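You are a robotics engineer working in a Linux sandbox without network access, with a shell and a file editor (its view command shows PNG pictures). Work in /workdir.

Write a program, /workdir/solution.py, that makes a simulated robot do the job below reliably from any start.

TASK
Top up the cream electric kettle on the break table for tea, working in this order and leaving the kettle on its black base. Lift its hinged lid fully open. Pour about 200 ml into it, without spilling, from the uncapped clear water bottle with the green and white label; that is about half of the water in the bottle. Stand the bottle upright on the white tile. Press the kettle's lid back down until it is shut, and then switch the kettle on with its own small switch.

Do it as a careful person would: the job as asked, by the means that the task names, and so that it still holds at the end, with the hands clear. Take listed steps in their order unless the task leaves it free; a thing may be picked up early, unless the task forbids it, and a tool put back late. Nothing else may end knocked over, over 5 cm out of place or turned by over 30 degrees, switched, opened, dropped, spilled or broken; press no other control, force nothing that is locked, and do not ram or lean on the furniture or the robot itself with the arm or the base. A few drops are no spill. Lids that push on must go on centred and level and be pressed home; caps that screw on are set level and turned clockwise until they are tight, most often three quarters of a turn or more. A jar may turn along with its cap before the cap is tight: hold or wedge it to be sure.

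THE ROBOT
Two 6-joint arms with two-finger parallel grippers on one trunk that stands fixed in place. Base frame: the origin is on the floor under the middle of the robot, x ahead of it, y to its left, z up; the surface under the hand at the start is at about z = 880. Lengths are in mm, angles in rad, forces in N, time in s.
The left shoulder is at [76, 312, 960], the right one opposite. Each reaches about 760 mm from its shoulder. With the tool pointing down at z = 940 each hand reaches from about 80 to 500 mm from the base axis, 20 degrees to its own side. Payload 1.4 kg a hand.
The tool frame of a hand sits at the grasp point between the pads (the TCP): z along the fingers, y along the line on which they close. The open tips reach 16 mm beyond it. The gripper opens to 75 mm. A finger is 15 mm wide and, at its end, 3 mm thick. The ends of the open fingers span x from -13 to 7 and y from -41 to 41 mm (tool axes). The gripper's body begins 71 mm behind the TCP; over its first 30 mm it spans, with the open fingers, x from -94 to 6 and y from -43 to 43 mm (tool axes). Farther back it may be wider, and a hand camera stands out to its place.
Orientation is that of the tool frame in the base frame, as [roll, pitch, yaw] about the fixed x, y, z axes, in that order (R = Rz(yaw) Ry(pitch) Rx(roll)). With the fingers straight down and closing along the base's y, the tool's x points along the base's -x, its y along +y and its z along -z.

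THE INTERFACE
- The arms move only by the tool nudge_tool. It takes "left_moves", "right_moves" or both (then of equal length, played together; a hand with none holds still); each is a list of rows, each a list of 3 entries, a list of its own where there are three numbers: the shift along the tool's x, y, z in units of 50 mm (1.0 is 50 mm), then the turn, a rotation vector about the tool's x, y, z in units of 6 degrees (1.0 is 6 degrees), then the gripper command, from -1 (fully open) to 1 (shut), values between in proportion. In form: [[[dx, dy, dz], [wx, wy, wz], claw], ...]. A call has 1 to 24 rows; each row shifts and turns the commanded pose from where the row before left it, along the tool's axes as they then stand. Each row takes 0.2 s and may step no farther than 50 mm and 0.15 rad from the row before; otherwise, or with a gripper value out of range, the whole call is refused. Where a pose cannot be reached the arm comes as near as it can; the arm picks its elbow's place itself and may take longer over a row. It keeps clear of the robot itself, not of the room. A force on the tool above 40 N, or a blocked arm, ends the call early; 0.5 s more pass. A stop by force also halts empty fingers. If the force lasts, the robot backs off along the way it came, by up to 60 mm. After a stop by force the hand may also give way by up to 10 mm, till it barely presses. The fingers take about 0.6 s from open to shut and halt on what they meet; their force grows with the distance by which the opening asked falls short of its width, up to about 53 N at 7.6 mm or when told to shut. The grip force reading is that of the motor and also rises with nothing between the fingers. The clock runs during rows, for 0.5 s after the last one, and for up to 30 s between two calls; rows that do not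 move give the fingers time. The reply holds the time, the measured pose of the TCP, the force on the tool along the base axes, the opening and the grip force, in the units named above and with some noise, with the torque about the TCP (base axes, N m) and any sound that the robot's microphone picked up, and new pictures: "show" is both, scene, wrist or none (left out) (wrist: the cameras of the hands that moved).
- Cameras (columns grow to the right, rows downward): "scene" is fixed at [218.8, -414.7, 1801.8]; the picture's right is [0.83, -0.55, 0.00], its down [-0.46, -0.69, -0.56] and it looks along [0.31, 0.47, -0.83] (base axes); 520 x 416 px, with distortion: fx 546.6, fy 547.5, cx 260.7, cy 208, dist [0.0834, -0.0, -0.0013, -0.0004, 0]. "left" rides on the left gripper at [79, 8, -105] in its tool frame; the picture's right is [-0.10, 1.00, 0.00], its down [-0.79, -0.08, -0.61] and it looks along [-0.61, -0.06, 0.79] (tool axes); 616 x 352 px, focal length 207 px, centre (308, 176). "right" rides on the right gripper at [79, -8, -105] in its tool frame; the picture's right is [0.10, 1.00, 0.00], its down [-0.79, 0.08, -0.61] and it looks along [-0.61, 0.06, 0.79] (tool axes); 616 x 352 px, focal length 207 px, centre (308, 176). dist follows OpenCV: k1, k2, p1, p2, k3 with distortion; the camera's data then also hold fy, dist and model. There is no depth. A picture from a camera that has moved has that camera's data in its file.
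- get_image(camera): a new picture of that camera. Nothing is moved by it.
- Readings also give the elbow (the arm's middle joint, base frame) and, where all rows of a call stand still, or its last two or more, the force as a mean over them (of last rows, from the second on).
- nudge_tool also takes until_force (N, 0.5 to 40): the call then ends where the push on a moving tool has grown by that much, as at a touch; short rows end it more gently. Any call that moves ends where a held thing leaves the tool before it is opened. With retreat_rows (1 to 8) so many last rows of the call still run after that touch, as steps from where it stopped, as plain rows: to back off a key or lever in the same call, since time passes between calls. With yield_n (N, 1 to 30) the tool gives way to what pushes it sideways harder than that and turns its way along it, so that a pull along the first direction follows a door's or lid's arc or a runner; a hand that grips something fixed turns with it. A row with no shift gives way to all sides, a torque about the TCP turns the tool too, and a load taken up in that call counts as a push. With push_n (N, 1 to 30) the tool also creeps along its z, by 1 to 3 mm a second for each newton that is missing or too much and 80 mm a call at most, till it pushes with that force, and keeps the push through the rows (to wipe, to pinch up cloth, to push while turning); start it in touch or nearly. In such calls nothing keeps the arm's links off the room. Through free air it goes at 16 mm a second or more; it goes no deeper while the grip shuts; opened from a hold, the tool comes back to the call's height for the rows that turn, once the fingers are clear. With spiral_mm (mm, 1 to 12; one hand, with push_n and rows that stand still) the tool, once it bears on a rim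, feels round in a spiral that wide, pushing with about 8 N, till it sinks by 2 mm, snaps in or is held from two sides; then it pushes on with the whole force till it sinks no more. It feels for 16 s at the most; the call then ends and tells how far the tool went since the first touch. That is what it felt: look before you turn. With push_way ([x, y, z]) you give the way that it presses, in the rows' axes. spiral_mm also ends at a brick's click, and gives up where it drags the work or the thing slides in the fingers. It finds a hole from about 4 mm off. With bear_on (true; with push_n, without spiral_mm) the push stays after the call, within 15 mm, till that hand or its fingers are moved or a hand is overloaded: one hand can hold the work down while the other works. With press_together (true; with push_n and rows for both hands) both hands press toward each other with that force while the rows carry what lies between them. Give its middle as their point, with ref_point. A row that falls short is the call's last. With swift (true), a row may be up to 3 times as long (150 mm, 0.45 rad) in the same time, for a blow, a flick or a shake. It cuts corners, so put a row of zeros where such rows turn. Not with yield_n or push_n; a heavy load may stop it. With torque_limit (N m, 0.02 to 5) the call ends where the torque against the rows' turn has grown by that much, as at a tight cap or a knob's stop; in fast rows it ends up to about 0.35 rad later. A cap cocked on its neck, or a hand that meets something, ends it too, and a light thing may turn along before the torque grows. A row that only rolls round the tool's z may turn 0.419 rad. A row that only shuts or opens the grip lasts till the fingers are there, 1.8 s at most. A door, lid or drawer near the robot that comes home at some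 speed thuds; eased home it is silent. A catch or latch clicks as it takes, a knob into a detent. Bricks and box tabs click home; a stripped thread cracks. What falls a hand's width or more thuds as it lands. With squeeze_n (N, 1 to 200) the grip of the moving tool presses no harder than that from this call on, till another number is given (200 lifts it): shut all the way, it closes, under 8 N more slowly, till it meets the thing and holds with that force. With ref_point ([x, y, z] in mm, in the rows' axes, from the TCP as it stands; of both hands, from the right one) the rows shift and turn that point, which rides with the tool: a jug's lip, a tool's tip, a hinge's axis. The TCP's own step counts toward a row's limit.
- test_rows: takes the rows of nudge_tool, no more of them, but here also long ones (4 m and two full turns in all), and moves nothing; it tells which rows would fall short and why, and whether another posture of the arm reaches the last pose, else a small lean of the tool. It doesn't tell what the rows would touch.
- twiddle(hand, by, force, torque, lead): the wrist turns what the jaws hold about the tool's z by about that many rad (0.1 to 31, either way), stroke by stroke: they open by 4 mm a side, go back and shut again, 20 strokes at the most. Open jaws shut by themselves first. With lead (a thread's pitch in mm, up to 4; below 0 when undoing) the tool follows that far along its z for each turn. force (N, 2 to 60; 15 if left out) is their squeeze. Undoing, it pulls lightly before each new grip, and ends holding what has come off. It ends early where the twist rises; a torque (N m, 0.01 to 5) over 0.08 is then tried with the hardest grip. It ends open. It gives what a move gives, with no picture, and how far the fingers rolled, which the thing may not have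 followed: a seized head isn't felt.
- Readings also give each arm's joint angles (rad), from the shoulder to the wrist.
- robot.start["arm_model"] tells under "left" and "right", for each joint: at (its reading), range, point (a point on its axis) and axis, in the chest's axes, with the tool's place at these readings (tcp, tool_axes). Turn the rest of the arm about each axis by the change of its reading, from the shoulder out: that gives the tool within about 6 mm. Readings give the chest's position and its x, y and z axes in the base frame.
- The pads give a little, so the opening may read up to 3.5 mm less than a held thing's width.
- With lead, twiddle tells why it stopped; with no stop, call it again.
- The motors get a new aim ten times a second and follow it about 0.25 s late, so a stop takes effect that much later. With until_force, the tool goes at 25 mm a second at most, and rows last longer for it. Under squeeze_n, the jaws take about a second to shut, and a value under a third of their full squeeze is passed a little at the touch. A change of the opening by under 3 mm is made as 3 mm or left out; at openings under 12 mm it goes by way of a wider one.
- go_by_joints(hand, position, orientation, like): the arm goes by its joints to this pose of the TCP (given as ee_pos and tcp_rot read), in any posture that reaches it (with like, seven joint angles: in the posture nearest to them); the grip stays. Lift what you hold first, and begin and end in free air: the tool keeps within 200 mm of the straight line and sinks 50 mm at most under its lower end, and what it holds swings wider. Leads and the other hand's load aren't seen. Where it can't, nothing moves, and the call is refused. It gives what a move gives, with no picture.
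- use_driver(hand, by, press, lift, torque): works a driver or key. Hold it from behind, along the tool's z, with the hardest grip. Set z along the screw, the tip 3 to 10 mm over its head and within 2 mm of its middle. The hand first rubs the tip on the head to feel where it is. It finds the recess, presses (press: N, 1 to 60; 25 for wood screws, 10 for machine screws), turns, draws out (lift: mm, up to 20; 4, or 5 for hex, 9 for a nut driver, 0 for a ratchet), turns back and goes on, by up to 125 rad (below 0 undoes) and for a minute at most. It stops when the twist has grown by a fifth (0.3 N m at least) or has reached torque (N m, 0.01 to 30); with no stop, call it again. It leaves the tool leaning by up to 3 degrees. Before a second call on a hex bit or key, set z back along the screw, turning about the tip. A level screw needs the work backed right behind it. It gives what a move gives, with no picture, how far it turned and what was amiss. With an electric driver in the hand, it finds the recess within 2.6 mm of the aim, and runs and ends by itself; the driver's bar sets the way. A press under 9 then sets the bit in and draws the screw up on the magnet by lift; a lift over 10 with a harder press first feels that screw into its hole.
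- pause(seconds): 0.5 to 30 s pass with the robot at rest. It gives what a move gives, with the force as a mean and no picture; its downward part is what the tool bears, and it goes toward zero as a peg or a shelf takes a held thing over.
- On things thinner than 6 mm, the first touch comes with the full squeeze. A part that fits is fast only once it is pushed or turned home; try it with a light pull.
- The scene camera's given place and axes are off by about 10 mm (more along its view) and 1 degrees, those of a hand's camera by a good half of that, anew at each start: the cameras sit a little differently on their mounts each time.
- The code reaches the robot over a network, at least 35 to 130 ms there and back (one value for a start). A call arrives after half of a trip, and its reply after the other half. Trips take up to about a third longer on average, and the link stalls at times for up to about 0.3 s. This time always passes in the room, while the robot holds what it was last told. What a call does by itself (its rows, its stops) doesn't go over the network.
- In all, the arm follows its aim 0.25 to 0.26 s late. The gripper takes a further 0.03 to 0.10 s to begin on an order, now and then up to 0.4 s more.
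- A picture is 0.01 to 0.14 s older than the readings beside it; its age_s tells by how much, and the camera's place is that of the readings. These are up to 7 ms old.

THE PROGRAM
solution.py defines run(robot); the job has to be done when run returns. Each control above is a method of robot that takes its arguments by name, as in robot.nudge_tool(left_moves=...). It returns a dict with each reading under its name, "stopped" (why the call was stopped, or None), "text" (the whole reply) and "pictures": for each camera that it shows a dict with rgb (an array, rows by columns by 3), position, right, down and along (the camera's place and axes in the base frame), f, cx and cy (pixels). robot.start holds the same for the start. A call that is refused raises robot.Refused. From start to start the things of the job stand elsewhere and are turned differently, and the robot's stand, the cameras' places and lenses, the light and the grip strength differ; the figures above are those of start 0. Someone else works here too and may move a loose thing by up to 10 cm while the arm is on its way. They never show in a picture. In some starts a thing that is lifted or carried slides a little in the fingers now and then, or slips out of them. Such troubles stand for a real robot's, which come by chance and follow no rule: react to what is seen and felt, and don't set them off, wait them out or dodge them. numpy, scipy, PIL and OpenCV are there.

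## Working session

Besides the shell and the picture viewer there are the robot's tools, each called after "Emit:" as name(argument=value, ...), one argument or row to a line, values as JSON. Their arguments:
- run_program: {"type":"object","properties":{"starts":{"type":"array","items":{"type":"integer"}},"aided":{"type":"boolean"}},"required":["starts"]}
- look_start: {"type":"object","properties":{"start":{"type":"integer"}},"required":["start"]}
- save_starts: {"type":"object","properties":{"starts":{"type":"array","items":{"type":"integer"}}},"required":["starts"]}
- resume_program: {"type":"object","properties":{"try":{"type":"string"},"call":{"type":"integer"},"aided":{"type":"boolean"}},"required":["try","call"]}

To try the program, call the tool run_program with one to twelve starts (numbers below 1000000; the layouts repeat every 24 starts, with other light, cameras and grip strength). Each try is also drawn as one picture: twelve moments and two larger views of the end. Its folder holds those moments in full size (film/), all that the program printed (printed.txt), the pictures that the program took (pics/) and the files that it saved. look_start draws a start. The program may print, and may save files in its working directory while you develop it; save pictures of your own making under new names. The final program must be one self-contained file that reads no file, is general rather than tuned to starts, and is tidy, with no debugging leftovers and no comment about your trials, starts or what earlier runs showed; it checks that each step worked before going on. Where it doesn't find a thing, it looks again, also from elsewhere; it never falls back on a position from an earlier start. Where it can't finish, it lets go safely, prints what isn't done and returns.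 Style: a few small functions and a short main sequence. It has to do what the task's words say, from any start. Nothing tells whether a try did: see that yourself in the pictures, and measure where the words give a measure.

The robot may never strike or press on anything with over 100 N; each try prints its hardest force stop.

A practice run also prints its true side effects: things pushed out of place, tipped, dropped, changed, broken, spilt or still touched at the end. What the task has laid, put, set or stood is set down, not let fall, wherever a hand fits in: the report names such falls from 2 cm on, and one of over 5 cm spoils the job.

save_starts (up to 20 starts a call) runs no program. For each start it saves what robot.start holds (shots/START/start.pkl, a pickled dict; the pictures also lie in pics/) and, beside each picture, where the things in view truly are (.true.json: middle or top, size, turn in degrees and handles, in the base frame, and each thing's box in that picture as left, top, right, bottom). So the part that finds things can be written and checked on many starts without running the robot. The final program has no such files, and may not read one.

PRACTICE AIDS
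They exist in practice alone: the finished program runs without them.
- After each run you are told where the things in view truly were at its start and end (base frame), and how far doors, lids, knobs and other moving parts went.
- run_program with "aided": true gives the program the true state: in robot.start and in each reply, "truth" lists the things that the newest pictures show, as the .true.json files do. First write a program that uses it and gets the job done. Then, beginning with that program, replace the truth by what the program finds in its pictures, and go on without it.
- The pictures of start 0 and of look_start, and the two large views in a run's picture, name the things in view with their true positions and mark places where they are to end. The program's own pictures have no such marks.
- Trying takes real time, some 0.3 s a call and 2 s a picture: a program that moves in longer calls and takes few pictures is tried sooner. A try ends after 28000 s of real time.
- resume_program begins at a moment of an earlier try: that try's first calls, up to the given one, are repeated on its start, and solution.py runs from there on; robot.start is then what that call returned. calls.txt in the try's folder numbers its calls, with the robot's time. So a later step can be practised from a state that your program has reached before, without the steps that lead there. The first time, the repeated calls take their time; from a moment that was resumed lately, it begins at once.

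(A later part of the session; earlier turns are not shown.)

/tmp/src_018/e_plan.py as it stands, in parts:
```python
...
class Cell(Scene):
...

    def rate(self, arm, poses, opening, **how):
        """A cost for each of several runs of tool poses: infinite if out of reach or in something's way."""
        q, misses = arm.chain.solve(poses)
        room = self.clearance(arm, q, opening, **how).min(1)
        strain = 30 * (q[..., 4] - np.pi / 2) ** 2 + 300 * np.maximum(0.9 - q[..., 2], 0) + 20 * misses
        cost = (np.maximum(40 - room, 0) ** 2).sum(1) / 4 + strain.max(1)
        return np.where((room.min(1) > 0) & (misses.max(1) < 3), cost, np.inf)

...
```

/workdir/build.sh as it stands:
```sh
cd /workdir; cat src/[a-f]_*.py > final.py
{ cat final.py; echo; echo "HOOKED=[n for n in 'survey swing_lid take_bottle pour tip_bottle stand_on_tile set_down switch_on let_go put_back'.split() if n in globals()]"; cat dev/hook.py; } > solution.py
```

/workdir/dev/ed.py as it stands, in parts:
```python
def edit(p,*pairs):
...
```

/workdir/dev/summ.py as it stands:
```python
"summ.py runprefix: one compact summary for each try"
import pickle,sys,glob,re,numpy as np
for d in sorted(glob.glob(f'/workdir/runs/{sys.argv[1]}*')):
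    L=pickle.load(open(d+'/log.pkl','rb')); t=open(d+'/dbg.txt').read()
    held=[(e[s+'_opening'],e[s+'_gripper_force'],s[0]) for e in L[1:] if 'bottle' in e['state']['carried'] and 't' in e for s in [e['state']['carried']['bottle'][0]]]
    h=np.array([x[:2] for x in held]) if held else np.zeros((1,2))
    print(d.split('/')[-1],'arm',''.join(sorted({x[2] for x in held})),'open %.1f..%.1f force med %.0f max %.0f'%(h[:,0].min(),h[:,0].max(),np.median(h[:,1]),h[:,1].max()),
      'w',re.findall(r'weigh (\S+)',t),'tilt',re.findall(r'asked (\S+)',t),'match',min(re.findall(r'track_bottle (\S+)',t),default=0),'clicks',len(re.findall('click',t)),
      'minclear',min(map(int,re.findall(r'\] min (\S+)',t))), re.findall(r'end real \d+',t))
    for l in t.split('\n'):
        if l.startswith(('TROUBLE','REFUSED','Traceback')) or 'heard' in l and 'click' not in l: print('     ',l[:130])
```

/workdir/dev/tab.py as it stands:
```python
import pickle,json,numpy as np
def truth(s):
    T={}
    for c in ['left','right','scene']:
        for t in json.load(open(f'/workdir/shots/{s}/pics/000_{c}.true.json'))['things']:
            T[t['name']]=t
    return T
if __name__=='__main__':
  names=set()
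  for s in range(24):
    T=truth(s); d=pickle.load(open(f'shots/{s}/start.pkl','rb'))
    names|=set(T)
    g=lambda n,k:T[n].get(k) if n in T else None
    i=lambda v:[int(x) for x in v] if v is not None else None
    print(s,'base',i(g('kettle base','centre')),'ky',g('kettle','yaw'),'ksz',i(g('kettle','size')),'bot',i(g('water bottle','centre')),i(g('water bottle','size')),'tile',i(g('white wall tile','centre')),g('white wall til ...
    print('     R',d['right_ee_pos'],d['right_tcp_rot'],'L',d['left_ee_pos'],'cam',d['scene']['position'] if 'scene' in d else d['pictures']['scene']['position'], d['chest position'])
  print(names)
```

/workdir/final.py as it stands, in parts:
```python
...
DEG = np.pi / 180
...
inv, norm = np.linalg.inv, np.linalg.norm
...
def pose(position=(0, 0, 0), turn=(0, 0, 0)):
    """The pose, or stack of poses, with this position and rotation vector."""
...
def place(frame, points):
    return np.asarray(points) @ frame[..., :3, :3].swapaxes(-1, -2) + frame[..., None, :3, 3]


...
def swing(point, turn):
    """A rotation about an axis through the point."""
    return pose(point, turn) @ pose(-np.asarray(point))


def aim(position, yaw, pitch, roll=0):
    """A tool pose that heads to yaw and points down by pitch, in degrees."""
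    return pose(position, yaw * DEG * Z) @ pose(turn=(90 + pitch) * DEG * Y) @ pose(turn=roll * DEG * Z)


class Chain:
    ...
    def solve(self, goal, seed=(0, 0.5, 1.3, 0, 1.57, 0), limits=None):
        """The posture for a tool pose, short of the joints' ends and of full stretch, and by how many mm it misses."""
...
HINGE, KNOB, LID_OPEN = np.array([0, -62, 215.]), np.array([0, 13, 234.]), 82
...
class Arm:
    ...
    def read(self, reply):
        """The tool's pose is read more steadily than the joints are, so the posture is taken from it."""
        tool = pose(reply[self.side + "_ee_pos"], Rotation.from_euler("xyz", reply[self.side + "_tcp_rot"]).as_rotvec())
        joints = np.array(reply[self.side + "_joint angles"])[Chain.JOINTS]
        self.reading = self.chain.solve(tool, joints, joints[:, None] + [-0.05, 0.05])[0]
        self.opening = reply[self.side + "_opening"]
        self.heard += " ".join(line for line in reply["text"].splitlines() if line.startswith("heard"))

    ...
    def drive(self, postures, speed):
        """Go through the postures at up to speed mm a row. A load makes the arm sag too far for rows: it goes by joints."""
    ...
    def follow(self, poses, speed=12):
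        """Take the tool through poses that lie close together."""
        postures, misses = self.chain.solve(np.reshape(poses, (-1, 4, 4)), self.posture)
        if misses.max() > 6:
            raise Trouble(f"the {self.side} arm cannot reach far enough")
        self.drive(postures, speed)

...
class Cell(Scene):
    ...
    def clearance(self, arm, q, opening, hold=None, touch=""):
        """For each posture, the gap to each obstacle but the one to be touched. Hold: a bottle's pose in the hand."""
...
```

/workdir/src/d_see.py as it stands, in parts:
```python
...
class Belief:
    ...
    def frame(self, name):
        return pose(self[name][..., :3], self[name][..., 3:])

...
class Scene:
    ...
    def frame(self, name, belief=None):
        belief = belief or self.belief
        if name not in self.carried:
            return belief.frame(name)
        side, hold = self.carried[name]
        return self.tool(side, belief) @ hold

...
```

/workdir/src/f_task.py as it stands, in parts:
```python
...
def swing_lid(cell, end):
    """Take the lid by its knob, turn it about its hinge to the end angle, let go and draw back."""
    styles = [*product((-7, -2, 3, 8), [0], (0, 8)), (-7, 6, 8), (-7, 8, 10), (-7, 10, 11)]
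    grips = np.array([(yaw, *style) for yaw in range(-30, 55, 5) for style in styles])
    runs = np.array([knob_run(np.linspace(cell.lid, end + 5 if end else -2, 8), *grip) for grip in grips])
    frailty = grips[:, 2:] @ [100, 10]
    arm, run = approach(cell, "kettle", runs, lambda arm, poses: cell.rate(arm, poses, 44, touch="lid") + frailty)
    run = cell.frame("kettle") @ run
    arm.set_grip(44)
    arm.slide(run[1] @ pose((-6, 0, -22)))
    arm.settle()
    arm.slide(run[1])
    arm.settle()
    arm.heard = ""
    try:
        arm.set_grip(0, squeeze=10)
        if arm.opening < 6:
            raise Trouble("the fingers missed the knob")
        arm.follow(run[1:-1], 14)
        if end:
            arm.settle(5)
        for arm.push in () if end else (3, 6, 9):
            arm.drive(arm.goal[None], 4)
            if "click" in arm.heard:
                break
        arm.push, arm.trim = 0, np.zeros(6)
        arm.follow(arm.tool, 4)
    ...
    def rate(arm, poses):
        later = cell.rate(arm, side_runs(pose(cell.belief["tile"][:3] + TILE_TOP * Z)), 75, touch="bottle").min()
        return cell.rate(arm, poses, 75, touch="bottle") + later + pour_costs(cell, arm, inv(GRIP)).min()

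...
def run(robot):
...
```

Emit:
run_program(
  starts=[7,31,25,32,44,46],
)

```text
start 7: the program ran to its end; ended at 148 s after 103 calls; force stops 0; side effects: none; picture: runs/020_start7/film.png
truly, at the start (base frame, mm): kettle lid middle [721.0, 45.0, 1095.0], turned to -0.0 degrees (shut 0.0, open 82.0); water bottle middle [554.0, 143.0, 986.0], turned 84.0 degrees; kettle middle [720.0, 17.0, 994.0], turned -90.0 degrees; white wall tile middle [412.0, 42.0, 884.0], turned 166.0 degrees; kettle switch middle [623.0, -8.0, 918.0], turned to 0.0 degrees (shut 0.0, open 14.0); microwave power dial middle [300.0, -574.0, 1074.0], turned to 180.0 degrees (shut 0.0, open 180.0); microwave door middle [328.0, -344.0, 1021.0], turned to 0.0 degrees (shut 0.0, open 100.0); microwave timer dial middle [300.0, -574.0, 977.0], turned to 0.0 degrees (shut 0.0, open 300.0); enamel mug middle [440.0, 520.0, 920.0], turned -120.0 degrees; enamel mug middle [440.0, 380.0, 920.0], turned -180.0 degrees; teaspoon middle [450.0, 670.0, 887.0], turned -170.0 degrees; microwave turntable middle [494.0, -353.0, 928.0], turned to 0.0 degrees (shut 0.0, open 90.0); dish towel middle [613.0, 597.0, 881.0], its own corners [[543.0, 701.0, 881.0], [537.0, 504.0, 881.0], [675.0, 496.0, 881.0], [682.0, 693.0, 881.0]], 100% lying open; paper cup middle [620.0, 300.0, 936.0], turned -180.0 degrees
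truly, at the end (base frame, mm): kettle lid middle [721.0, 44.0, 1095.0], turned to -0.0 degrees (shut 0.0, open 82.0); water bottle middle [554.0, 143.0, 986.0], turned 84.0 degrees; kettle middle [720.0, 16.0, 994.0], turned -90.0 degrees; white wall tile middle [412.0, 42.0, 884.0], turned 166.0 degrees; kettle switch middle [623.0, -8.0, 918.0], turned to 0.0 degrees (shut 0.0, open 14.0); microwave door middle [328.0, -344.0, 1021.0], turned to 0.0 degrees (shut 0.0, open 100.0); microwave turntable middle [494.0, -353.0, 928.0], turned to 0.0 degrees (shut 0.0, open 90.0); enamel mug middle [440.0, 380.0, 920.0], turned -180.0 degrees; microwave power dial middle [300.0, -574.0, 1074.0], turned to 180.0 degrees (shut 0.0, open 180.0)
truly, parts that move: kettle lid turns from 0 (shut) to 82 (open) degrees: -0 at the start, -0 to 0.1 on the way, -0 at the end; kettle switch turns from 0 (shut) to 14 (open) degrees: 0 at the start, 0 to 0 on the way, 0 at the end; microwave power dial turns from 0 (shut) to 180 (open) degrees: 180 at the start, 180 to 180 on the way, 180 at the end; microwave door turns from 0 (shut) to 100 (open) degrees: 0 at the start, 0 to 0 on the way, 0 at the end; microwave timer dial turns from 0 (shut) to 300 (open) degrees: 0 at the start, 0 to 0 on the way, 0 at the end; microwave turntable turns from 0 (shut) to 90 (open) degrees: 0 at the start, 0 to 0 on the way, 0 at the end
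Stopped, as no free way to the kettle. Not done: open the lid; pour the water; stand the bottle on the tile; shut the lid; switch the kettle on.

start 31: the program ran to its end; ended at 144 s after 103 calls; force stops 0; side effects: none; picture: runs/020_start31/film.png
truly, at the start (base frame, mm): kettle lid middle [721.0, 45.0, 1095.0], turned to -0.0 degrees (shut 0.0, open 82.0); water bottle middle [554.0, 143.0, 986.0], turned 84.0 degrees; kettle middle [720.0, 17.0, 994.0], turned -90.0 degrees; white wall tile middle [412.0, 42.0, 884.0], turned 166.0 degrees; kettle switch middle [623.0, -8.0, 918.0], turned to 0.0 degrees (shut 0.0, open 14.0); microwave power dial middle [300.0, -574.0, 1074.0], turned to 180.0 degrees (shut 0.0, open 180.0); microwave door middle [328.0, -344.0, 1021.0], turned to 0.0 degrees (shut 0.0, open 100.0); microwave timer dial middle [300.0, -574.0, 977.0], turned to 0.0 degrees (shut 0.0, open 300.0); enamel mug middle [440.0, 520.0, 920.0], turned -120.0 degrees; enamel mug middle [440.0, 380.0, 920.0], turned -180.0 degrees; teaspoon middle [450.0, 670.0, 887.0], turned -170.0 degrees; microwave turntable middle [494.0, -353.0, 928.0], turned to 0.0 degrees (shut 0.0, open 90.0); dish towel middle [613.0, 597.0, 881.0], its own corners [[543.0, 701.0, 881.0], [537.0, 504.0, 881.0], [675.0, 496.0, 881.0], [682.0, 693.0, 881.0]], 100% lying open; paper cup middle [620.0, 300.0, 936.0], turned -180.0 degrees
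truly, at the end (base frame, mm): kettle lid middle [721.0, 44.0, 1095.0], turned to -0.0 degrees (shut 0.0, open 82.0); water bottle middle [554.0, 143.0, 986.0], turned 84.0 degrees; kettle middle [720.0, 16.0, 994.0], turned -90.0 degrees; white wall tile middle [412.0, 42.0, 884.0], turned 166.0 degrees; kettle switch middle [623.0, -8.0, 918.0], turned to 0.0 degrees (shut 0.0, open 14.0); microwave door middle [328.0, -344.0, 1021.0], turned to 0.0 degrees (shut 0.0, open 100.0); microwave turntable middle [494.0, -353.0, 928.0], turned to 0.0 degrees (shut 0.0, open 90.0); enamel mug middle [440.0, 380.0, 920.0], turned -180.0 degrees; microwave power dial middle [300.0, -574.0, 1074.0], turned to 180.0 degrees (shut 0.0, open 180.0)
truly, parts that move: kettle lid turns from 0 (shut) to 82 (open) degrees: -0 at the start, -0 to 0.1 on the way, -0 at the end; kettle switch turns from 0 (shut) to 14 (open) degrees: 0 at the start, 0 to 0 on the way, 0 at the end; microwave power dial turns from 0 (shut) to 180 (open) degrees: 180 at the start, 180 to 180 on the way, 180 at the end; microwave door turns from 0 (shut) to 100 (open) degrees: 0 at the start, 0 to 0 on the way, 0 at the end; microwave timer dial turns from 0 (shut) to 300 (open) degrees: 0 at the start, 0 to 0 on the way, 0 at the end; microwave turntable turns from 0 (shut) to 90 (open) degrees: 0 at the start, 0 to 0 on the way, 0 at the end
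Stopped, as no free way to the kettle. Not done: open the lid; pour the water; stand the bottle on the tile; shut the lid; switch the kettle on.

start 25: the program ran to its end; ended at 402 s after 316 calls; force stops 0; side effects: none; picture: runs/020_start25/film.png
truly, at the start (base frame, mm): kettle lid middle [771.0, -205.0, 1095.0], turned to -0.0 degrees (shut 0.0, open 82.0); water bottle middle [456.0, -51.0, 986.0], turned -117.0 degrees; kettle middle [770.0, -233.0, 994.0], turned -90.0 degrees; white wall tile middle [461.0, -257.0, 884.0], turned -107.0 degrees; kettle switch middle [673.0, -258.0, 918.0], turned to 0.0 degrees (shut 0.0, open 14.0); enamel mug middle [490.0, 270.0, 920.0], turned -120.0 degrees; teaspoon middle [500.0, 420.0, 887.0], turned -170.0 degrees; enamel mug middle [490.0, 130.0, 920.0], turned -180.0 degrees; microwave door middle [378.0, -594.0, 1021.0], turned to 0.0 degrees (shut 0.0, open 100.0); dish towel middle [663.0, 347.0, 881.0], its own corners [[593.0, 451.0, 881.0], [587.0, 254.0, 881.0], [725.0, 246.0, 881.0], [732.0, 443.0, 881.0]], 100% lying open; ham sandwich middle [650.0, 480.0, 898.0]; paper cup middle [670.0, 50.0, 936.0], turned -180.0 degrees
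truly, at the end (base frame, mm): kettle lid middle [772.0, -206.0, 1095.0], turned to -0.0 degrees (shut 0.0, open 82.0); water bottle middle [461.0, -258.0, 994.0], turned -124.0 degrees; kettle middle [771.0, -234.0, 994.0], turned -90.0 degrees; white wall tile middle [461.0, -257.0, 884.0], turned -107.0 degrees; kettle switch middle [675.0, -257.0, 909.0], turned to 14.0 degrees (shut 0.0, open 14.0); enamel mug middle [490.0, 130.0, 920.0], turned -180.0 degrees; enamel mug middle [490.0, 270.0, 920.0], turned -120.0 degrees; teaspoon middle [500.0, 420.0, 887.0], turned -170.0 degrees
truly, parts that move: kettle lid turns from 0 (shut) to 82 (open) degrees: -0 at the start, -0 to 82 on the way, -0 at the end; kettle switch turns from 0 (shut) to 14 (open) degrees: 0 at the start, 0 to 14 on the way, 14 at the end; microwave door turns from 0 (shut) to 100 (open) degrees: 0 at the start, 0 to 0 on the way, 0 at the end; radio tuning knob turns from 0 (shut) to 270 (open) degrees: 0 at the start, 0 to 0 on the way, 0 at the end; radio volume knob turns from 0 (shut) to 270 (open) degrees: 0 at the start, 0 to 0 on the way, 0 at the end
Done: about 202 ml poured, the lid is shut and the kettle is on.

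start 32: the program ran to its end; ended at 381 s after 307 calls; force stops 0; side effects: none; picture: runs/020_start32/film.png
truly, at the start (base frame, mm): kettle lid middle [771.0, -205.0, 1095.0], turned to -0.0 degrees (shut 0.0, open 82.0); water bottle middle [581.0, -63.0, 986.0], turned -71.0 degrees; kettle middle [770.0, -233.0, 994.0], turned -90.0 degrees; white wall tile middle [443.0, -101.0, 884.0], turned 72.0 degrees; kettle switch middle [673.0, -258.0, 918.0], turned to 0.0 degrees (shut 0.0, open 14.0); enamel mug middle [490.0, 270.0, 920.0], turned -120.0 degrees; teaspoon middle [500.0, 420.0, 887.0], turned -170.0 degrees; enamel mug middle [490.0, 130.0, 920.0], turned -180.0 degrees; microwave door middle [378.0, -594.0, 1021.0], turned to 0.0 degrees (shut 0.0, open 100.0); dish towel middle [663.0, 347.0, 881.0], its own corners [[593.0, 451.0, 881.0], [587.0, 254.0, 881.0], [725.0, 246.0, 881.0], [732.0, 443.0, 881.0]], 100% lying open; ham sandwich middle [650.0, 480.0, 898.0]; paper cup middle [670.0, 50.0, 936.0], turned -180.0 degrees
truly, at the end (base frame, mm): kettle lid middle [772.0, -208.0, 1095.0], turned to -0.0 degrees (shut 0.0, open 82.0); water bottle middle [441.0, -101.0, 994.0], turned -84.0 degrees; kettle middle [770.0, -236.0, 994.0], turned -92.0 degrees; white wall tile middle [443.0, -101.0, 884.0], turned 72.0 degrees; kettle switch middle [674.0, -256.0, 909.0], turned to 14.0 degrees (shut 0.0, open 14.0); enamel mug middle [490.0, 130.0, 920.0], turned -180.0 degrees; enamel mug middle [490.0, 270.0, 920.0], turned -120.0 degrees; teaspoon middle [500.0, 420.0, 887.0], turned -170.0 degrees
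truly, parts that move: kettle lid turns from 0 (shut) to 82 (open) degrees: -0 at the start, -0 to 82 on the way, -0 at the end; kettle switch turns from 0 (shut) to 14 (open) degrees: 0 at the start, 0 to 14 on the way, 14 at the end; microwave door turns from 0 (shut) to 100 (open) degrees: 0 at the start, 0 to 0 on the way, 0 at the end; radio tuning knob turns from 0 (shut) to 270 (open) degrees: 0 at the start, 0 to 0 on the way, 0 at the end; radio volume knob turns from 0 (shut) to 270 (open) degrees: 0 at the start, 0 to 0 on the way, 0 at the end
Done: about 209 ml poured, the lid is shut and the kettle is on.

start 44: the program ran to its end; ended at 408 s after 310 calls; force stops 0; side effects: none; picture: runs/020_start44/film.png
truly, at the start (base frame, mm): kettle lid middle [721.0, -205.0, 1095.0], turned to -0.0 degrees (shut 0.0, open 82.0); water bottle middle [598.0, -44.0, 986.0], turned -174.0 degrees; kettle middle [720.0, -233.0, 994.0], turned -90.0 degrees; white wall tile middle [420.0, -237.0, 884.0], turned 105.0 degrees; kettle switch middle [623.0, -258.0, 918.0], turned to 0.0 degrees (shut 0.0, open 14.0); enamel mug middle [440.0, 270.0, 920.0], turned -120.0 degrees; teaspoon middle [450.0, 420.0, 887.0], turned -170.0 degrees; enamel mug middle [440.0, 130.0, 920.0], turned -180.0 degrees; kettle base middle [720.0, -202.0, 891.0], turned -90.0 degrees; microwave door middle [328.0, -594.0, 1021.0], turned to 0.0 degrees (shut 0.0, open 100.0); microwave cord middle [785.0, -430.0, 909.0]; dish towel middle [613.0, 347.0, 881.0], its own corners [[543.0, 451.0, 881.0], [537.0, 254.0, 881.0], [675.0, 246.0, 881.0], [682.0, 443.0, 881.0]], 100% lying open; paper cup middle [620.0, 50.0, 936.0], turned -180.0 degrees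; microwave plug middle [878.0, -380.0, 1050.0], turned -90.0 degrees; kettle cord middle [849.0, -144.0, 919.0]; kettle plug middle [878.0, -110.0, 1050.0], turned -90.0 degrees
truly, at the end (base frame, mm): kettle lid middle [721.0, -207.0, 1095.0], turned to -0.0 degrees (shut 0.0, open 82.0); water bottle middle [426.0, -237.0, 994.0], turned 126.0 degrees; kettle middle [720.0, -235.0, 994.0], turned -91.0 degrees; white wall tile middle [420.0, -237.0, 884.0], turned 105.0 degrees; kettle switch middle [624.0, -257.0, 909.0], turned to 14.0 degrees (shut 0.0, open 14.0); enamel mug middle [440.0, 130.0, 920.0], turned -180.0 degrees; enamel mug middle [440.0, 270.0, 920.0], turned -120.0 degrees; teaspoon middle [450.0, 420.0, 887.0], turned -170.0 degrees
truly, parts that move: kettle lid turns from 0 (shut) to 82 (open) degrees: -0 at the start, -0 to 82 on the way, -0 at the end; kettle switch turns from 0 (shut) to 14 (open) degrees: 0 at the start, 0 to 14 on the way, 14 at the end; microwave door turns from 0 (shut) to 100 (open) degrees: 0 at the start, 0 to 0 on the way, 0 at the end; radio tuning knob turns from 0 (shut) to 270 (open) degrees: 0 at the start, 0 to 0 on the way, 0 at the end; radio volume knob turns from 0 (shut) to 270 (open) degrees: 0 at the start, 0 to 0 on the way, 0 at the end
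Done: about 193 ml poured, the lid is shut and the kettle is on.

start 46: the program ran to its end; ended at 390 s after 310 calls; force stops 0; side effects: none; picture: runs/020_start46/film.png
truly, at the start (base frame, mm): kettle lid middle [721.0, -205.0, 1095.0], turned to -0.0 degrees (shut 0.0, open 82.0); water bottle middle [511.0, -52.0, 986.0], turned -16.0 degrees; kettle middle [720.0, -233.0, 994.0], turned -90.0 degrees; white wall tile middle [462.0, -220.0, 884.0], turned -46.0 degrees; kettle switch middle [623.0, -258.0, 918.0], turned to 0.0 degrees (shut 0.0, open 14.0); teaspoon middle [450.0, 420.0, 887.0], turned -170.0 degrees; kettle base middle [720.0, -202.0, 891.0], turned -90.0 degrees; enamel mug middle [440.0, 270.0, 920.0], turned -120.0 degrees; microwave door middle [328.0, -594.0, 1021.0], turned to 0.0 degrees (shut 0.0, open 100.0); microwave cord middle [785.0, -430.0, 909.0]; paper cup middle [620.0, 50.0, 936.0], turned -180.0 degrees; microwave plug middle [878.0, -380.0, 1050.0], turned -90.0 degrees; ham sandwich middle [600.0, 480.0, 898.0]; kettle cord middle [849.0, -144.0, 919.0]; enamel mug middle [440.0, 130.0, 920.0], turned -180.0 degrees; dish towel middle [613.0, 347.0, 881.0], its own corners [[543.0, 451.0, 881.0], [537.0, 254.0, 881.0], [675.0, 246.0, 881.0], [682.0, 443.0, 881.0]], 100% lying open
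truly, at the end (base frame, mm): kettle lid middle [721.0, -207.0, 1095.0], turned to -0.0 degrees (shut 0.0, open 82.0); water bottle middle [463.0, -228.0, 994.0], turned -34.0 degrees; kettle middle [720.0, -235.0, 994.0], turned -91.0 degrees; white wall tile middle [462.0, -220.0, 884.0], turned -46.0 degrees; kettle switch middle [624.0, -257.0, 909.0], turned to 14.0 degrees (shut 0.0, open 14.0); enamel mug middle [440.0, 130.0, 920.0], turned -180.0 degrees; enamel mug middle [440.0, 270.0, 920.0], turned -120.0 degrees; teaspoon middle [450.0, 420.0, 887.0], turned -170.0 degrees
truly, parts that move: kettle lid turns from 0 (shut) to 82 (open) degrees: -0 at the start, -0 to 82 on the way, -0 at the end; kettle switch turns from 0 (shut) to 14 (open) degrees: 0 at the start, 0 to 14 on the way, 14 at the end; microwave door turns from 0 (shut) to 100 (open) degrees: 0 at the start, 0 to 0 on the way, 0 at the end; radio tuning knob turns from 0 (shut) to 270 (open) degrees: 0 at the start, 0 to 0 on the way, 0 at the end; radio volume knob turns from 0 (shut) to 270 (open) degrees: 0 at the start, 0 to 0 on the way, 0 at the end
Done: about 192 ml poured, the lid is shut and the kettle is on.
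```

```bash
cd /workdir; python dev/summ.py 020; grep -v "fit \|route\|follow" runs/020_start7/dbg.txt | head -50; grep "find" runs/020_start31/dbg.txt | head -20; tail -1 runs/020_start7/dbg.txt runs/020_start31/dbg.txt
```

```text
020_start25 arm r open 60.5..60.5 force med 20 max 22 w ['420', '296', '219'] tilt ['84.4', '87.9'] match 0.78 clicks 2 minclear 19 ['end real 538']
020_start31 arm  open 0.0..0.0 force med 0 max 0 w [] tilt [] match 0 clicks 0 minclear 19 ['end real 114']
      TROUBLE 42 the left arm cannot reach far enough
      TROUBLE 62 no free way to the kettle
      TROUBLE 80 no free way to the kettle
      TROUBLE 98 no free way to the kettle
020_start32 arm r open 60.1..60.1 force med 20 max 21 w ['422', '301', '213'] tilt ['84.3', '87.9'] match 0.90 clicks 2 minclear 18 ['end real 548']
020_start44 arm r open 60.6..60.8 force med 20 max 21 w ['425', '311', '232'] tilt ['84.2', '88.1'] match 0.83 clicks 2 minclear 9 ['end real 575']
020_start46 arm r open 59.0..59.2 force med 24 max 25 w ['413', '304', '221'] tilt ['84.7', '88.9'] match 0.88 clicks 2 minclear 21 ['end real 573']
020_start7 arm  open 0.0..0.0 force med 0 max 0 w [] tilt [] match 0 clicks 0 minclear 19 ['end real 110']
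      TROUBLE 42 the left arm cannot reach far enough
      TROUBLE 62 no free way to the kettle
      TROUBLE 80 no free way to the kettle
      TROUBLE 98 no free way to the kettle
== survey call 3 real 3
  8 find kettle True [724.8  58.2 879.8] [0.  0.  0.1]
  14 find kettle True [723.9  52.6 879.7] [ 0.  -0.  -0.2]
  20 find kettle True [723.7  50.6 879.6] [ 0.  -0.  -0.3]
  26 find kettle True [724.6  47.7 879.5] [ 0.  -0.  -0.7]
  26 find tile True [414.5  46.7 879.1] [  0.    0.  165.6]
  26 find bottle True [557.2 146.9 880.3] [0. 0. 0.]
  32 lid_angle 0
== swing_lid call 33 real 56
  35 find kettle True [728.7  41.9 880. ] [-0.  -0.  -0.9]
  36 set_grip 44.0
  39 settle l p [ 698.   47. 1119.] err [ 0.1 -0.2 -0. ] rot [-0.1 -0.1 -0.1]
  40 settle l p [ 719.   52. 1116.] err [-0.1 -0.3  0. ] rot [ 0.  -0.2  0.1]
  41 set_grip 23.2
TROUBLE 42 the left arm cannot reach far enough
  42 set_grip 40.2
== let_go call 44 real 73
== survey call 50 real 78
  55 find kettle True [729.3  40.1 880. ] [ 0. -0. -1.]
  55 find tile True [419.3  40.8 879.5] [  0.   0. 165.]
  55 find bottle True [563.5 139.8 880. ] [0. 0. 0.]
  61 lid_angle 0
== swing_lid call 62 real 84
TROUBLE 62 no free way to the kettle
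== let_go call 62 real 85
== survey call 68 real 88
  73 find kettle True [728.9  40.5 879.9] [ 0. -0. -1.]
  73 find tile True [418.9  40.9 879.5] [  0.   0. 165.]
  73 find bottle True [563.2 139.8 879.9] [0. 0. 0.]
  79 lid_angle 0
== swing_lid call 80 real 95
TROUBLE 80 no free way to the kettle
== let_go call 80 real 96
== survey call 86 real 99
  91 find kettle True [728.8  41.  879.9] [-0.   0.  -0.9]
  91 find tile True [418.7  41.2 879.5] [  0.    0.  165.1]
  91 find bottle True [562.9 140.2 879.9] [0. 0. 0.]
  97 lid_angle 0
== swing_lid call 98 real 106
TROUBLE 98 no free way to the kettle
== let_go call 98 real 107
end real 110 errors {'left': array([ 1. ,  0.8, -2.1, -1. ,  1.6, -4. ]), 'right': array([-0.7, -0.1,  0.2,  0.3,  1. ,  2.8])}
  8 find kettle True [724.9  56.7 879.9] [ 0.   0.  -0.1]
  14 find kettle True [723.8  51.9 879.8] [ 0.   0.  -0.2]
  20 find kettle True [723.5  51.5 879.7] [ 0.   0.  -0.2]
  26 find kettle True [724.4  49.9 879.7] [ 0.   0.  -0.4]
  26 find tile True [414.2  47.2 879.3] [  0.    0.  165.8]
  26 find bottle True [556.3 147.7 880.1] [0. 0. 0.]
  35 find kettle True [728.9  42.9 880.1] [ 0.  -0.  -0.8]
  55 find kettle True [729.8  41.4 880.1] [ 0.  -0.  -0.9]
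  55 find tile True [419.8  40.6 879.5] [  0.    0.  165.1]
  55 find bottle True [563.1 139.7 880.1] [0. 0. 0.]
  73 find kettle True [729.4  41.2 880.1] [ 0. -0. -1.]
  73 find tile True [419.5  40.9 879.6] [  0.    0.  165.1]
  73 find bottle True [562.8 139.7 880.1] [0. 0. 0.]
  91 find kettle True [729.3  41.3 880.1] [ 0. -0. -1.]
  91 find tile True [419.4  41.  879.6] [  0.    0.  165.1]
  91 find bottle True [562.6 139.8 880.2] [0. 0. 0.]tail: option used in invalid context -- 1
```

```bash
cd /workdir; export OMP_NUM_THREADS=1 OPENBLAS_NUM_THREADS=1; cat > /tmp/s7d.py <<'E'
__name__='x'; exec(open('/tmp/s7.py').read())
def dome(r): return np.interp(r,[0,40,58,59,59.1],[222.4,220.3,216.2,210,100])
def finger_gap(grip,opening):
    sec=[(-47, 5.7, 20.9, -45), (-26.4, 5.4, 7.4, -12), (-6.5, 5.4, 2.6, 14.8)]; sec=np.array(sec); zs=np.linspace(-60,14.8,30); pts=[]
    for z in zs:
        a,b,t=[np.interp(z,sec[:,3],sec[:,i]) for i in range(3)]
        pts+=[(x,s*(opening/2+y),z) for x in (a,b) for s in(-1,1) for y in (0,min(t,8))]
    p=place(grip,pts); return (p[:,2]-dome(norm(p[:,:2],axis=1))).min()
def margin(P):
    "how much farther out the pose could be"
    lim=ch.easy.copy(); lim[2,0]=0.35
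    d=P[:3,3]-ch.points[1]; d/=norm(d); q,m=ch.solve(pose(40*d)@P,limits=lim); q,m=ch.solve(pose(40*d)@P,q,limits=lim)
    q,m2=ch.solve(P,limits=lim); q,m2=ch.solve(P,q,limits=lim)
    return -m2 if m2>.1 else (40-m*1.25)
K=c.frame('kettle')
for roll in (-40,-30,-20,0,20,30,40):
  for pitch in (-7,-12):
    best=[]
    for yaw in range(-5,35,5):
        g=aim(KNOB+3*Z,yaw,pitch,roll)@pose(-8*Z)
        P=K@swing(HINGE,80*DEG*X)@g; q,m=ch.solve(K@g); 
        best.append((round(margin(P),1),yaw,round(finger_gap(g,24),1),round(finger_gap(g,36),1),round(c.clearance(a,q,36,touch='lid').min()),round(float(m),1),ch.solve(P)[0].round(2)))
    print(roll,pitch,max(best,key=lambda b:b[0]))
E
python /tmp/s7d.py
```

```text
{'water bottle': ([554.0, 143.0, 986.0], 84.0), 'kettle': ([720.0, 17.0, 994.0], -90.0), 'white wall tile': ([412.0, 42.0, 884.0], 166.0)}
-40 -7 (np.float64(-9.5), 20, np.float64(-5.0), np.float64(-8.3), -7, 0.0, array([ 0.61,  1.18,  0.45, -0.47,  2.05, -0.94]))
-40 -12 (np.float64(-1.3), 20, np.float64(-9.0), np.float64(-12.4), -11, 0.0, array([ 0.59,  1.18,  0.45, -0.46,  1.96, -0.93]))
-30 -7 (np.float64(-11.8), 20, np.float64(-2.4), np.float64(-4.7), -2, 0.0, array([ 0.61,  1.19,  0.45, -0.48,  2.04, -1.11]))
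-30 -12 (np.float64(-3.4), 20, np.float64(-6.4), np.float64(-8.8), -7, 0.0, array([ 0.6 ,  1.19,  0.45, -0.47,  1.96, -1.11]))
-20 -7 (np.float64(-13.4), 15, np.float64(0.9), np.float64(-0.2), 3, 0.0, array([ 0.61,  1.16,  0.45, -0.36,  2.05, -1.23]))
-20 -12 (np.float64(-4.8), 15, np.float64(-3.0), np.float64(-4.3), -3, 0.0, array([ 0.6 ,  1.16,  0.45, -0.36,  1.97, -1.23]))
0 -7 (np.float64(-14.7), 15, np.float64(5.8), np.float64(5.8), 9, 0.0, array([ 0.62,  1.19,  0.45, -0.38,  2.05, -1.58]))
0 -12 (np.float64(-6.0), 15, np.float64(1.7), np.float64(1.8), 1, 0.0, array([ 0.6 ,  1.19,  0.45, -0.38,  1.97, -1.58]))
20 -7 (np.float64(-13.3), 10, np.float64(-0.6), np.float64(-2.5), -1, 0.0, array([ 0.62,  1.17,  0.45, -0.28,  2.05, -1.88]))
20 -12 (np.float64(-4.7), 10, np.float64(-4.6), np.float64(-6.5), -7, 0.0, array([ 0.6 ,  1.17,  0.45, -0.28,  1.97, -1.87]))
30 -7 (np.float64(-12.4), 5, np.float64(-3.2), np.float64(-6.2), -5, 0.0, array([ 0.61,  1.15,  0.45, -0.16,  2.04, -2.  ]))
30 -12 (np.float64(-4.0), 5, np.float64(-7.2), np.float64(-10.2), -11, 0.0, array([ 0.6 ,  1.14,  0.45, -0.16,  1.96, -2.  ]))
40 -7 (np.float64(-21.8), -5, np.float64(-5.2), np.float64(-9.2), -9, 0.0, array([ 0.6 ,  1.07,  0.45,  0.11,  1.99, -2.  ]))
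40 -12 (np.float64(-16.3), -5, np.float64(-9.1), np.float64(-13.0), -15, 0.0, array([ 0.59,  1.07,  0.45,  0.11,  1.91, -2.  ]))
```

```bash
cd /workdir; export OMP_NUM_THREADS=1 OPENBLAS_NUM_THREADS=1; python - <<'E'
import sys; sys.path.insert(0,'dev')
from ed import edit
edit('e_plan.py',('def rate(self, arm, poses, opening, **how):','def rate(self, arm, poses, opening, slack=3, **how):'),
 ('+ 20 * misses\n','+ (20 + 10 * misses) * misses\n'),('(misses.max(1) < 3)','(misses.max(1) < slack)'))
edit('f_task.py',('cell.rate(arm, poses, 44, touch="lid") + frailty','cell.rate(arm, poses, 44, 12, touch="lid") + frailty'),
 ('arm.follow(run[1:-1], 14)','arm.drive(arm.chain.solve(run[1:-1], arm.posture)[0], 14)'))
E
sh build.sh; cat dev/lid.py
```

```text
import pickle,sys,glob
exec(open('/workdir/final.py').read()); np.set_printoptions(precision=1,suppress=True,linewidth=220)
for d in sorted(glob.glob(f'/workdir/runs/{sys.argv[1]}*')):
    L=pickle.load(open(d+'/log.pkl','rb')); R=type('R',(),{})(); R.start=L[0]; c=Cell(R); o=[]
    for i,e in enumerate(L[1:-1],1):
        if e['tag']!='swing_lid' or 't' not in e: continue
        s='left' if 'left_moves' in e['kw'] or e['kw'].get('hand')=='left' else 'right'; a=c.arms[s]; st=L[i+1]['state']
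        if e[s+'_opening']>30: 
            if o and o[-1]!='|': o.append('|')
            continue
        c.belief=c.belief.but(st['mean'],None); A=st['arms'][s]; T={t['name']:t for t in e.get('truth',[])}
        def ang(q): p=place(inv(c.frame('kettle')),[a.chain.tool(q)[:3,3]])[0]-HINGE; return (np.arctan2(p[2],p[1])-np.arctan2(19,75))/DEG
        o.append(f"{ang(A['command']+A['errors']):.0f}/{ang(A['reading']+A['errors']):.0f}/{T.get('kettle lid',{}).get('now',np.nan):.0f}"+('c' if 'click' in e['text'] else '')+(f"t{T['kettle'].get('tilt')}" if T.get('kettle',{}).get('tilt') else ''))
    print(d[14:],*o)
```

Emit:
run_program(
  starts=[7,55],
  aided=true,
)

```text
start 7: the program ran to its end; ended at 531 s after 504 calls; force stops 0; side effects: none; picture: runs/021_start7/film.png
truly, at the start (base frame, mm): kettle lid middle [721.0, 45.0, 1095.0], turned to -0.0 degrees (shut 0.0, open 82.0); water bottle middle [554.0, 143.0, 986.0], turned 84.0 degrees; kettle middle [720.0, 17.0, 994.0], turned -90.0 degrees; white wall tile middle [412.0, 42.0, 884.0], turned 166.0 degrees; kettle switch middle [623.0, -8.0, 918.0], turned to 0.0 degrees (shut 0.0, open 14.0); microwave power dial middle [300.0, -574.0, 1074.0], turned to 180.0 degrees (shut 0.0, open 180.0); microwave door middle [328.0, -344.0, 1021.0], turned to 0.0 degrees (shut 0.0, open 100.0); microwave timer dial middle [300.0, -574.0, 977.0], turned to 0.0 degrees (shut 0.0, open 300.0); enamel mug middle [440.0, 520.0, 920.0], turned -120.0 degrees; enamel mug middle [440.0, 380.0, 920.0], turned -180.0 degrees; teaspoon middle [450.0, 670.0, 887.0], turned -170.0 degrees; microwave turntable middle [494.0, -353.0, 928.0], turned to 0.0 degrees (shut 0.0, open 90.0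); dish towel middle [613.0, 597.0, 881.0], its own corners [[543.0, 701.0, 881.0], [537.0, 504.0, 881.0], [675.0, 496.0, 881.0], [682.0, 693.0, 881.0]], 100% lying open; paper cup middle [620.0, 300.0, 936.0], turned -180.0 degrees
truly, at the end (base frame, mm): kettle lid middle [714.0, -10.0, 1152.0], turned to 81.8 degrees (shut 0.0, open 82.0); water bottle middle [415.0, 43.0, 994.0], turned 95.0 degrees; kettle middle [716.0, 12.0, 994.0], turned -96.0 degrees; white wall tile middle [412.0, 42.0, 884.0], turned 166.0 degrees; kettle switch middle [617.0, -1.0, 918.0], turned to 0.0 degrees (shut 0.0, open 14.0); microwave door middle [328.0, -344.0, 1021.0], turned to 0.0 degrees (shut 0.0, open 100.0); microwave turntable middle [494.0, -353.0, 928.0], turned to 0.0 degrees (shut 0.0, open 90.0); enamel mug middle [440.0, 380.0, 920.0], turned -180.0 degrees; microwave power dial middle [300.0, -574.0, 1074.0], turned to 180.0 degrees (shut 0.0, open 180.0)
truly, parts that move: kettle lid turns from 0 (shut) to 82 (open) degrees: -0 at the start, -0 to 82 on the way, 81.8 at the end; kettle switch turns from 0 (shut) to 14 (open) degrees: 0 at the start, 0 to 0 on the way, 0 at the end; microwave power dial turns from 0 (shut) to 180 (open) degrees: 180 at the start, 180 to 180 on the way, 180 at the end; microwave door turns from 0 (shut) to 100 (open) degrees: 0 at the start, 0 to 0 on the way, 0 at the end; microwave timer dial turns from 0 (shut) to 300 (open) degrees: 0 at the start, 0 to 0 on the way, 0 at the end; microwave turntable turns from 0 (shut) to 90 (open) degrees: 0 at the start, 0 to 0 on the way, 0 at the end; radio tuning knob turns from 0 (shut) to 270 (open) degrees: 0 at the start, 0 to 0 on the way, 0 at the end; radio volume knob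 turns from 0 (shut) to 270 (open) degrees: 0 at the start, 0 to 0 on the way, 0 at the end
Stopped, as no free way to the kettle. Not done: shut the lid; switch the kettle on.

start 55: the program ran to its end; ended at 364 s after 332 calls; force stops 0; side effects: none; picture: runs/021_start55/film.png
truly, at the start (base frame, mm): kettle lid middle [721.0, 45.0, 1095.0], turned to -0.0 degrees (shut 0.0, open 82.0); water bottle middle [554.0, 143.0, 986.0], turned 84.0 degrees; kettle middle [720.0, 17.0, 994.0], turned -90.0 degrees; white wall tile middle [412.0, 42.0, 884.0], turned 166.0 degrees; kettle switch middle [623.0, -8.0, 918.0], turned to 0.0 degrees (shut 0.0, open 14.0); microwave power dial middle [300.0, -574.0, 1074.0], turned to 180.0 degrees (shut 0.0, open 180.0); microwave door middle [328.0, -344.0, 1021.0], turned to 0.0 degrees (shut 0.0, open 100.0); microwave timer dial middle [300.0, -574.0, 977.0], turned to 0.0 degrees (shut 0.0, open 300.0); enamel mug middle [440.0, 520.0, 920.0], turned -120.0 degrees; enamel mug middle [440.0, 380.0, 920.0], turned -180.0 degrees; teaspoon middle [450.0, 670.0, 887.0], turned -170.0 degrees; microwave turntable middle [494.0, -353.0, 928.0], turned to 0.0 degrees (shut 0.0, open 90.0); dish towel middle [613.0, 597.0, 881.0], its own corners [[543.0, 701.0, 881.0], [537.0, 504.0, 881.0], [675.0, 496.0, 881.0], [682.0, 693.0, 881.0]], 100% lying open; paper cup middle [620.0, 300.0, 936.0], turned -180.0 degrees
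truly, at the end (base frame, mm): kettle lid middle [715.0, -10.0, 1152.0], turned to 81.8 degrees (shut 0.0, open 82.0); water bottle middle [409.0, 33.0, 994.0], turned 93.0 degrees; kettle middle [717.0, 12.0, 994.0], turned -95.0 degrees; white wall tile middle [412.0, 42.0, 884.0], turned 166.0 degrees; kettle switch middle [618.0, -4.0, 918.0], turned to 0.0 degrees (shut 0.0, open 14.0); microwave door middle [328.0, -344.0, 1021.0], turned to 0.0 degrees (shut 0.0, open 100.0); microwave turntable middle [494.0, -353.0, 928.0], turned to 0.0 degrees (shut 0.0, open 90.0); enamel mug middle [440.0, 380.0, 920.0], turned -180.0 degrees; microwave power dial middle [300.0, -574.0, 1074.0], turned to 180.0 degrees (shut 0.0, open 180.0)
truly, parts that move: kettle lid turns from 0 (shut) to 82 (open) degrees: -0 at the start, -0 to 82 on the way, 81.8 at the end; kettle switch turns from 0 (shut) to 14 (open) degrees: 0 at the start, 0 to 0 on the way, 0 at the end; microwave power dial turns from 0 (shut) to 180 (open) degrees: 180 at the start, 180 to 180 on the way, 180 at the end; microwave door turns from 0 (shut) to 100 (open) degrees: 0 at the start, 0 to 0 on the way, 0 at the end; microwave timer dial turns from 0 (shut) to 300 (open) degrees: 0 at the start, 0 to 0 on the way, 0 at the end; microwave turntable turns from 0 (shut) to 90 (open) degrees: 0 at the start, 0 to 0 on the way, 0 at the end; radio tuning knob turns from 0 (shut) to 270 (open) degrees: 0 at the start, 0 to 0 on the way, 0 at the end; radio volume knob turns from 0 (shut) to 270 (open) degrees: 0 at the start, 0 to 0 on the way, 0 at the end
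Stopped, as no free way to the kettle. Not done: shut the lid; switch the kettle on.
```

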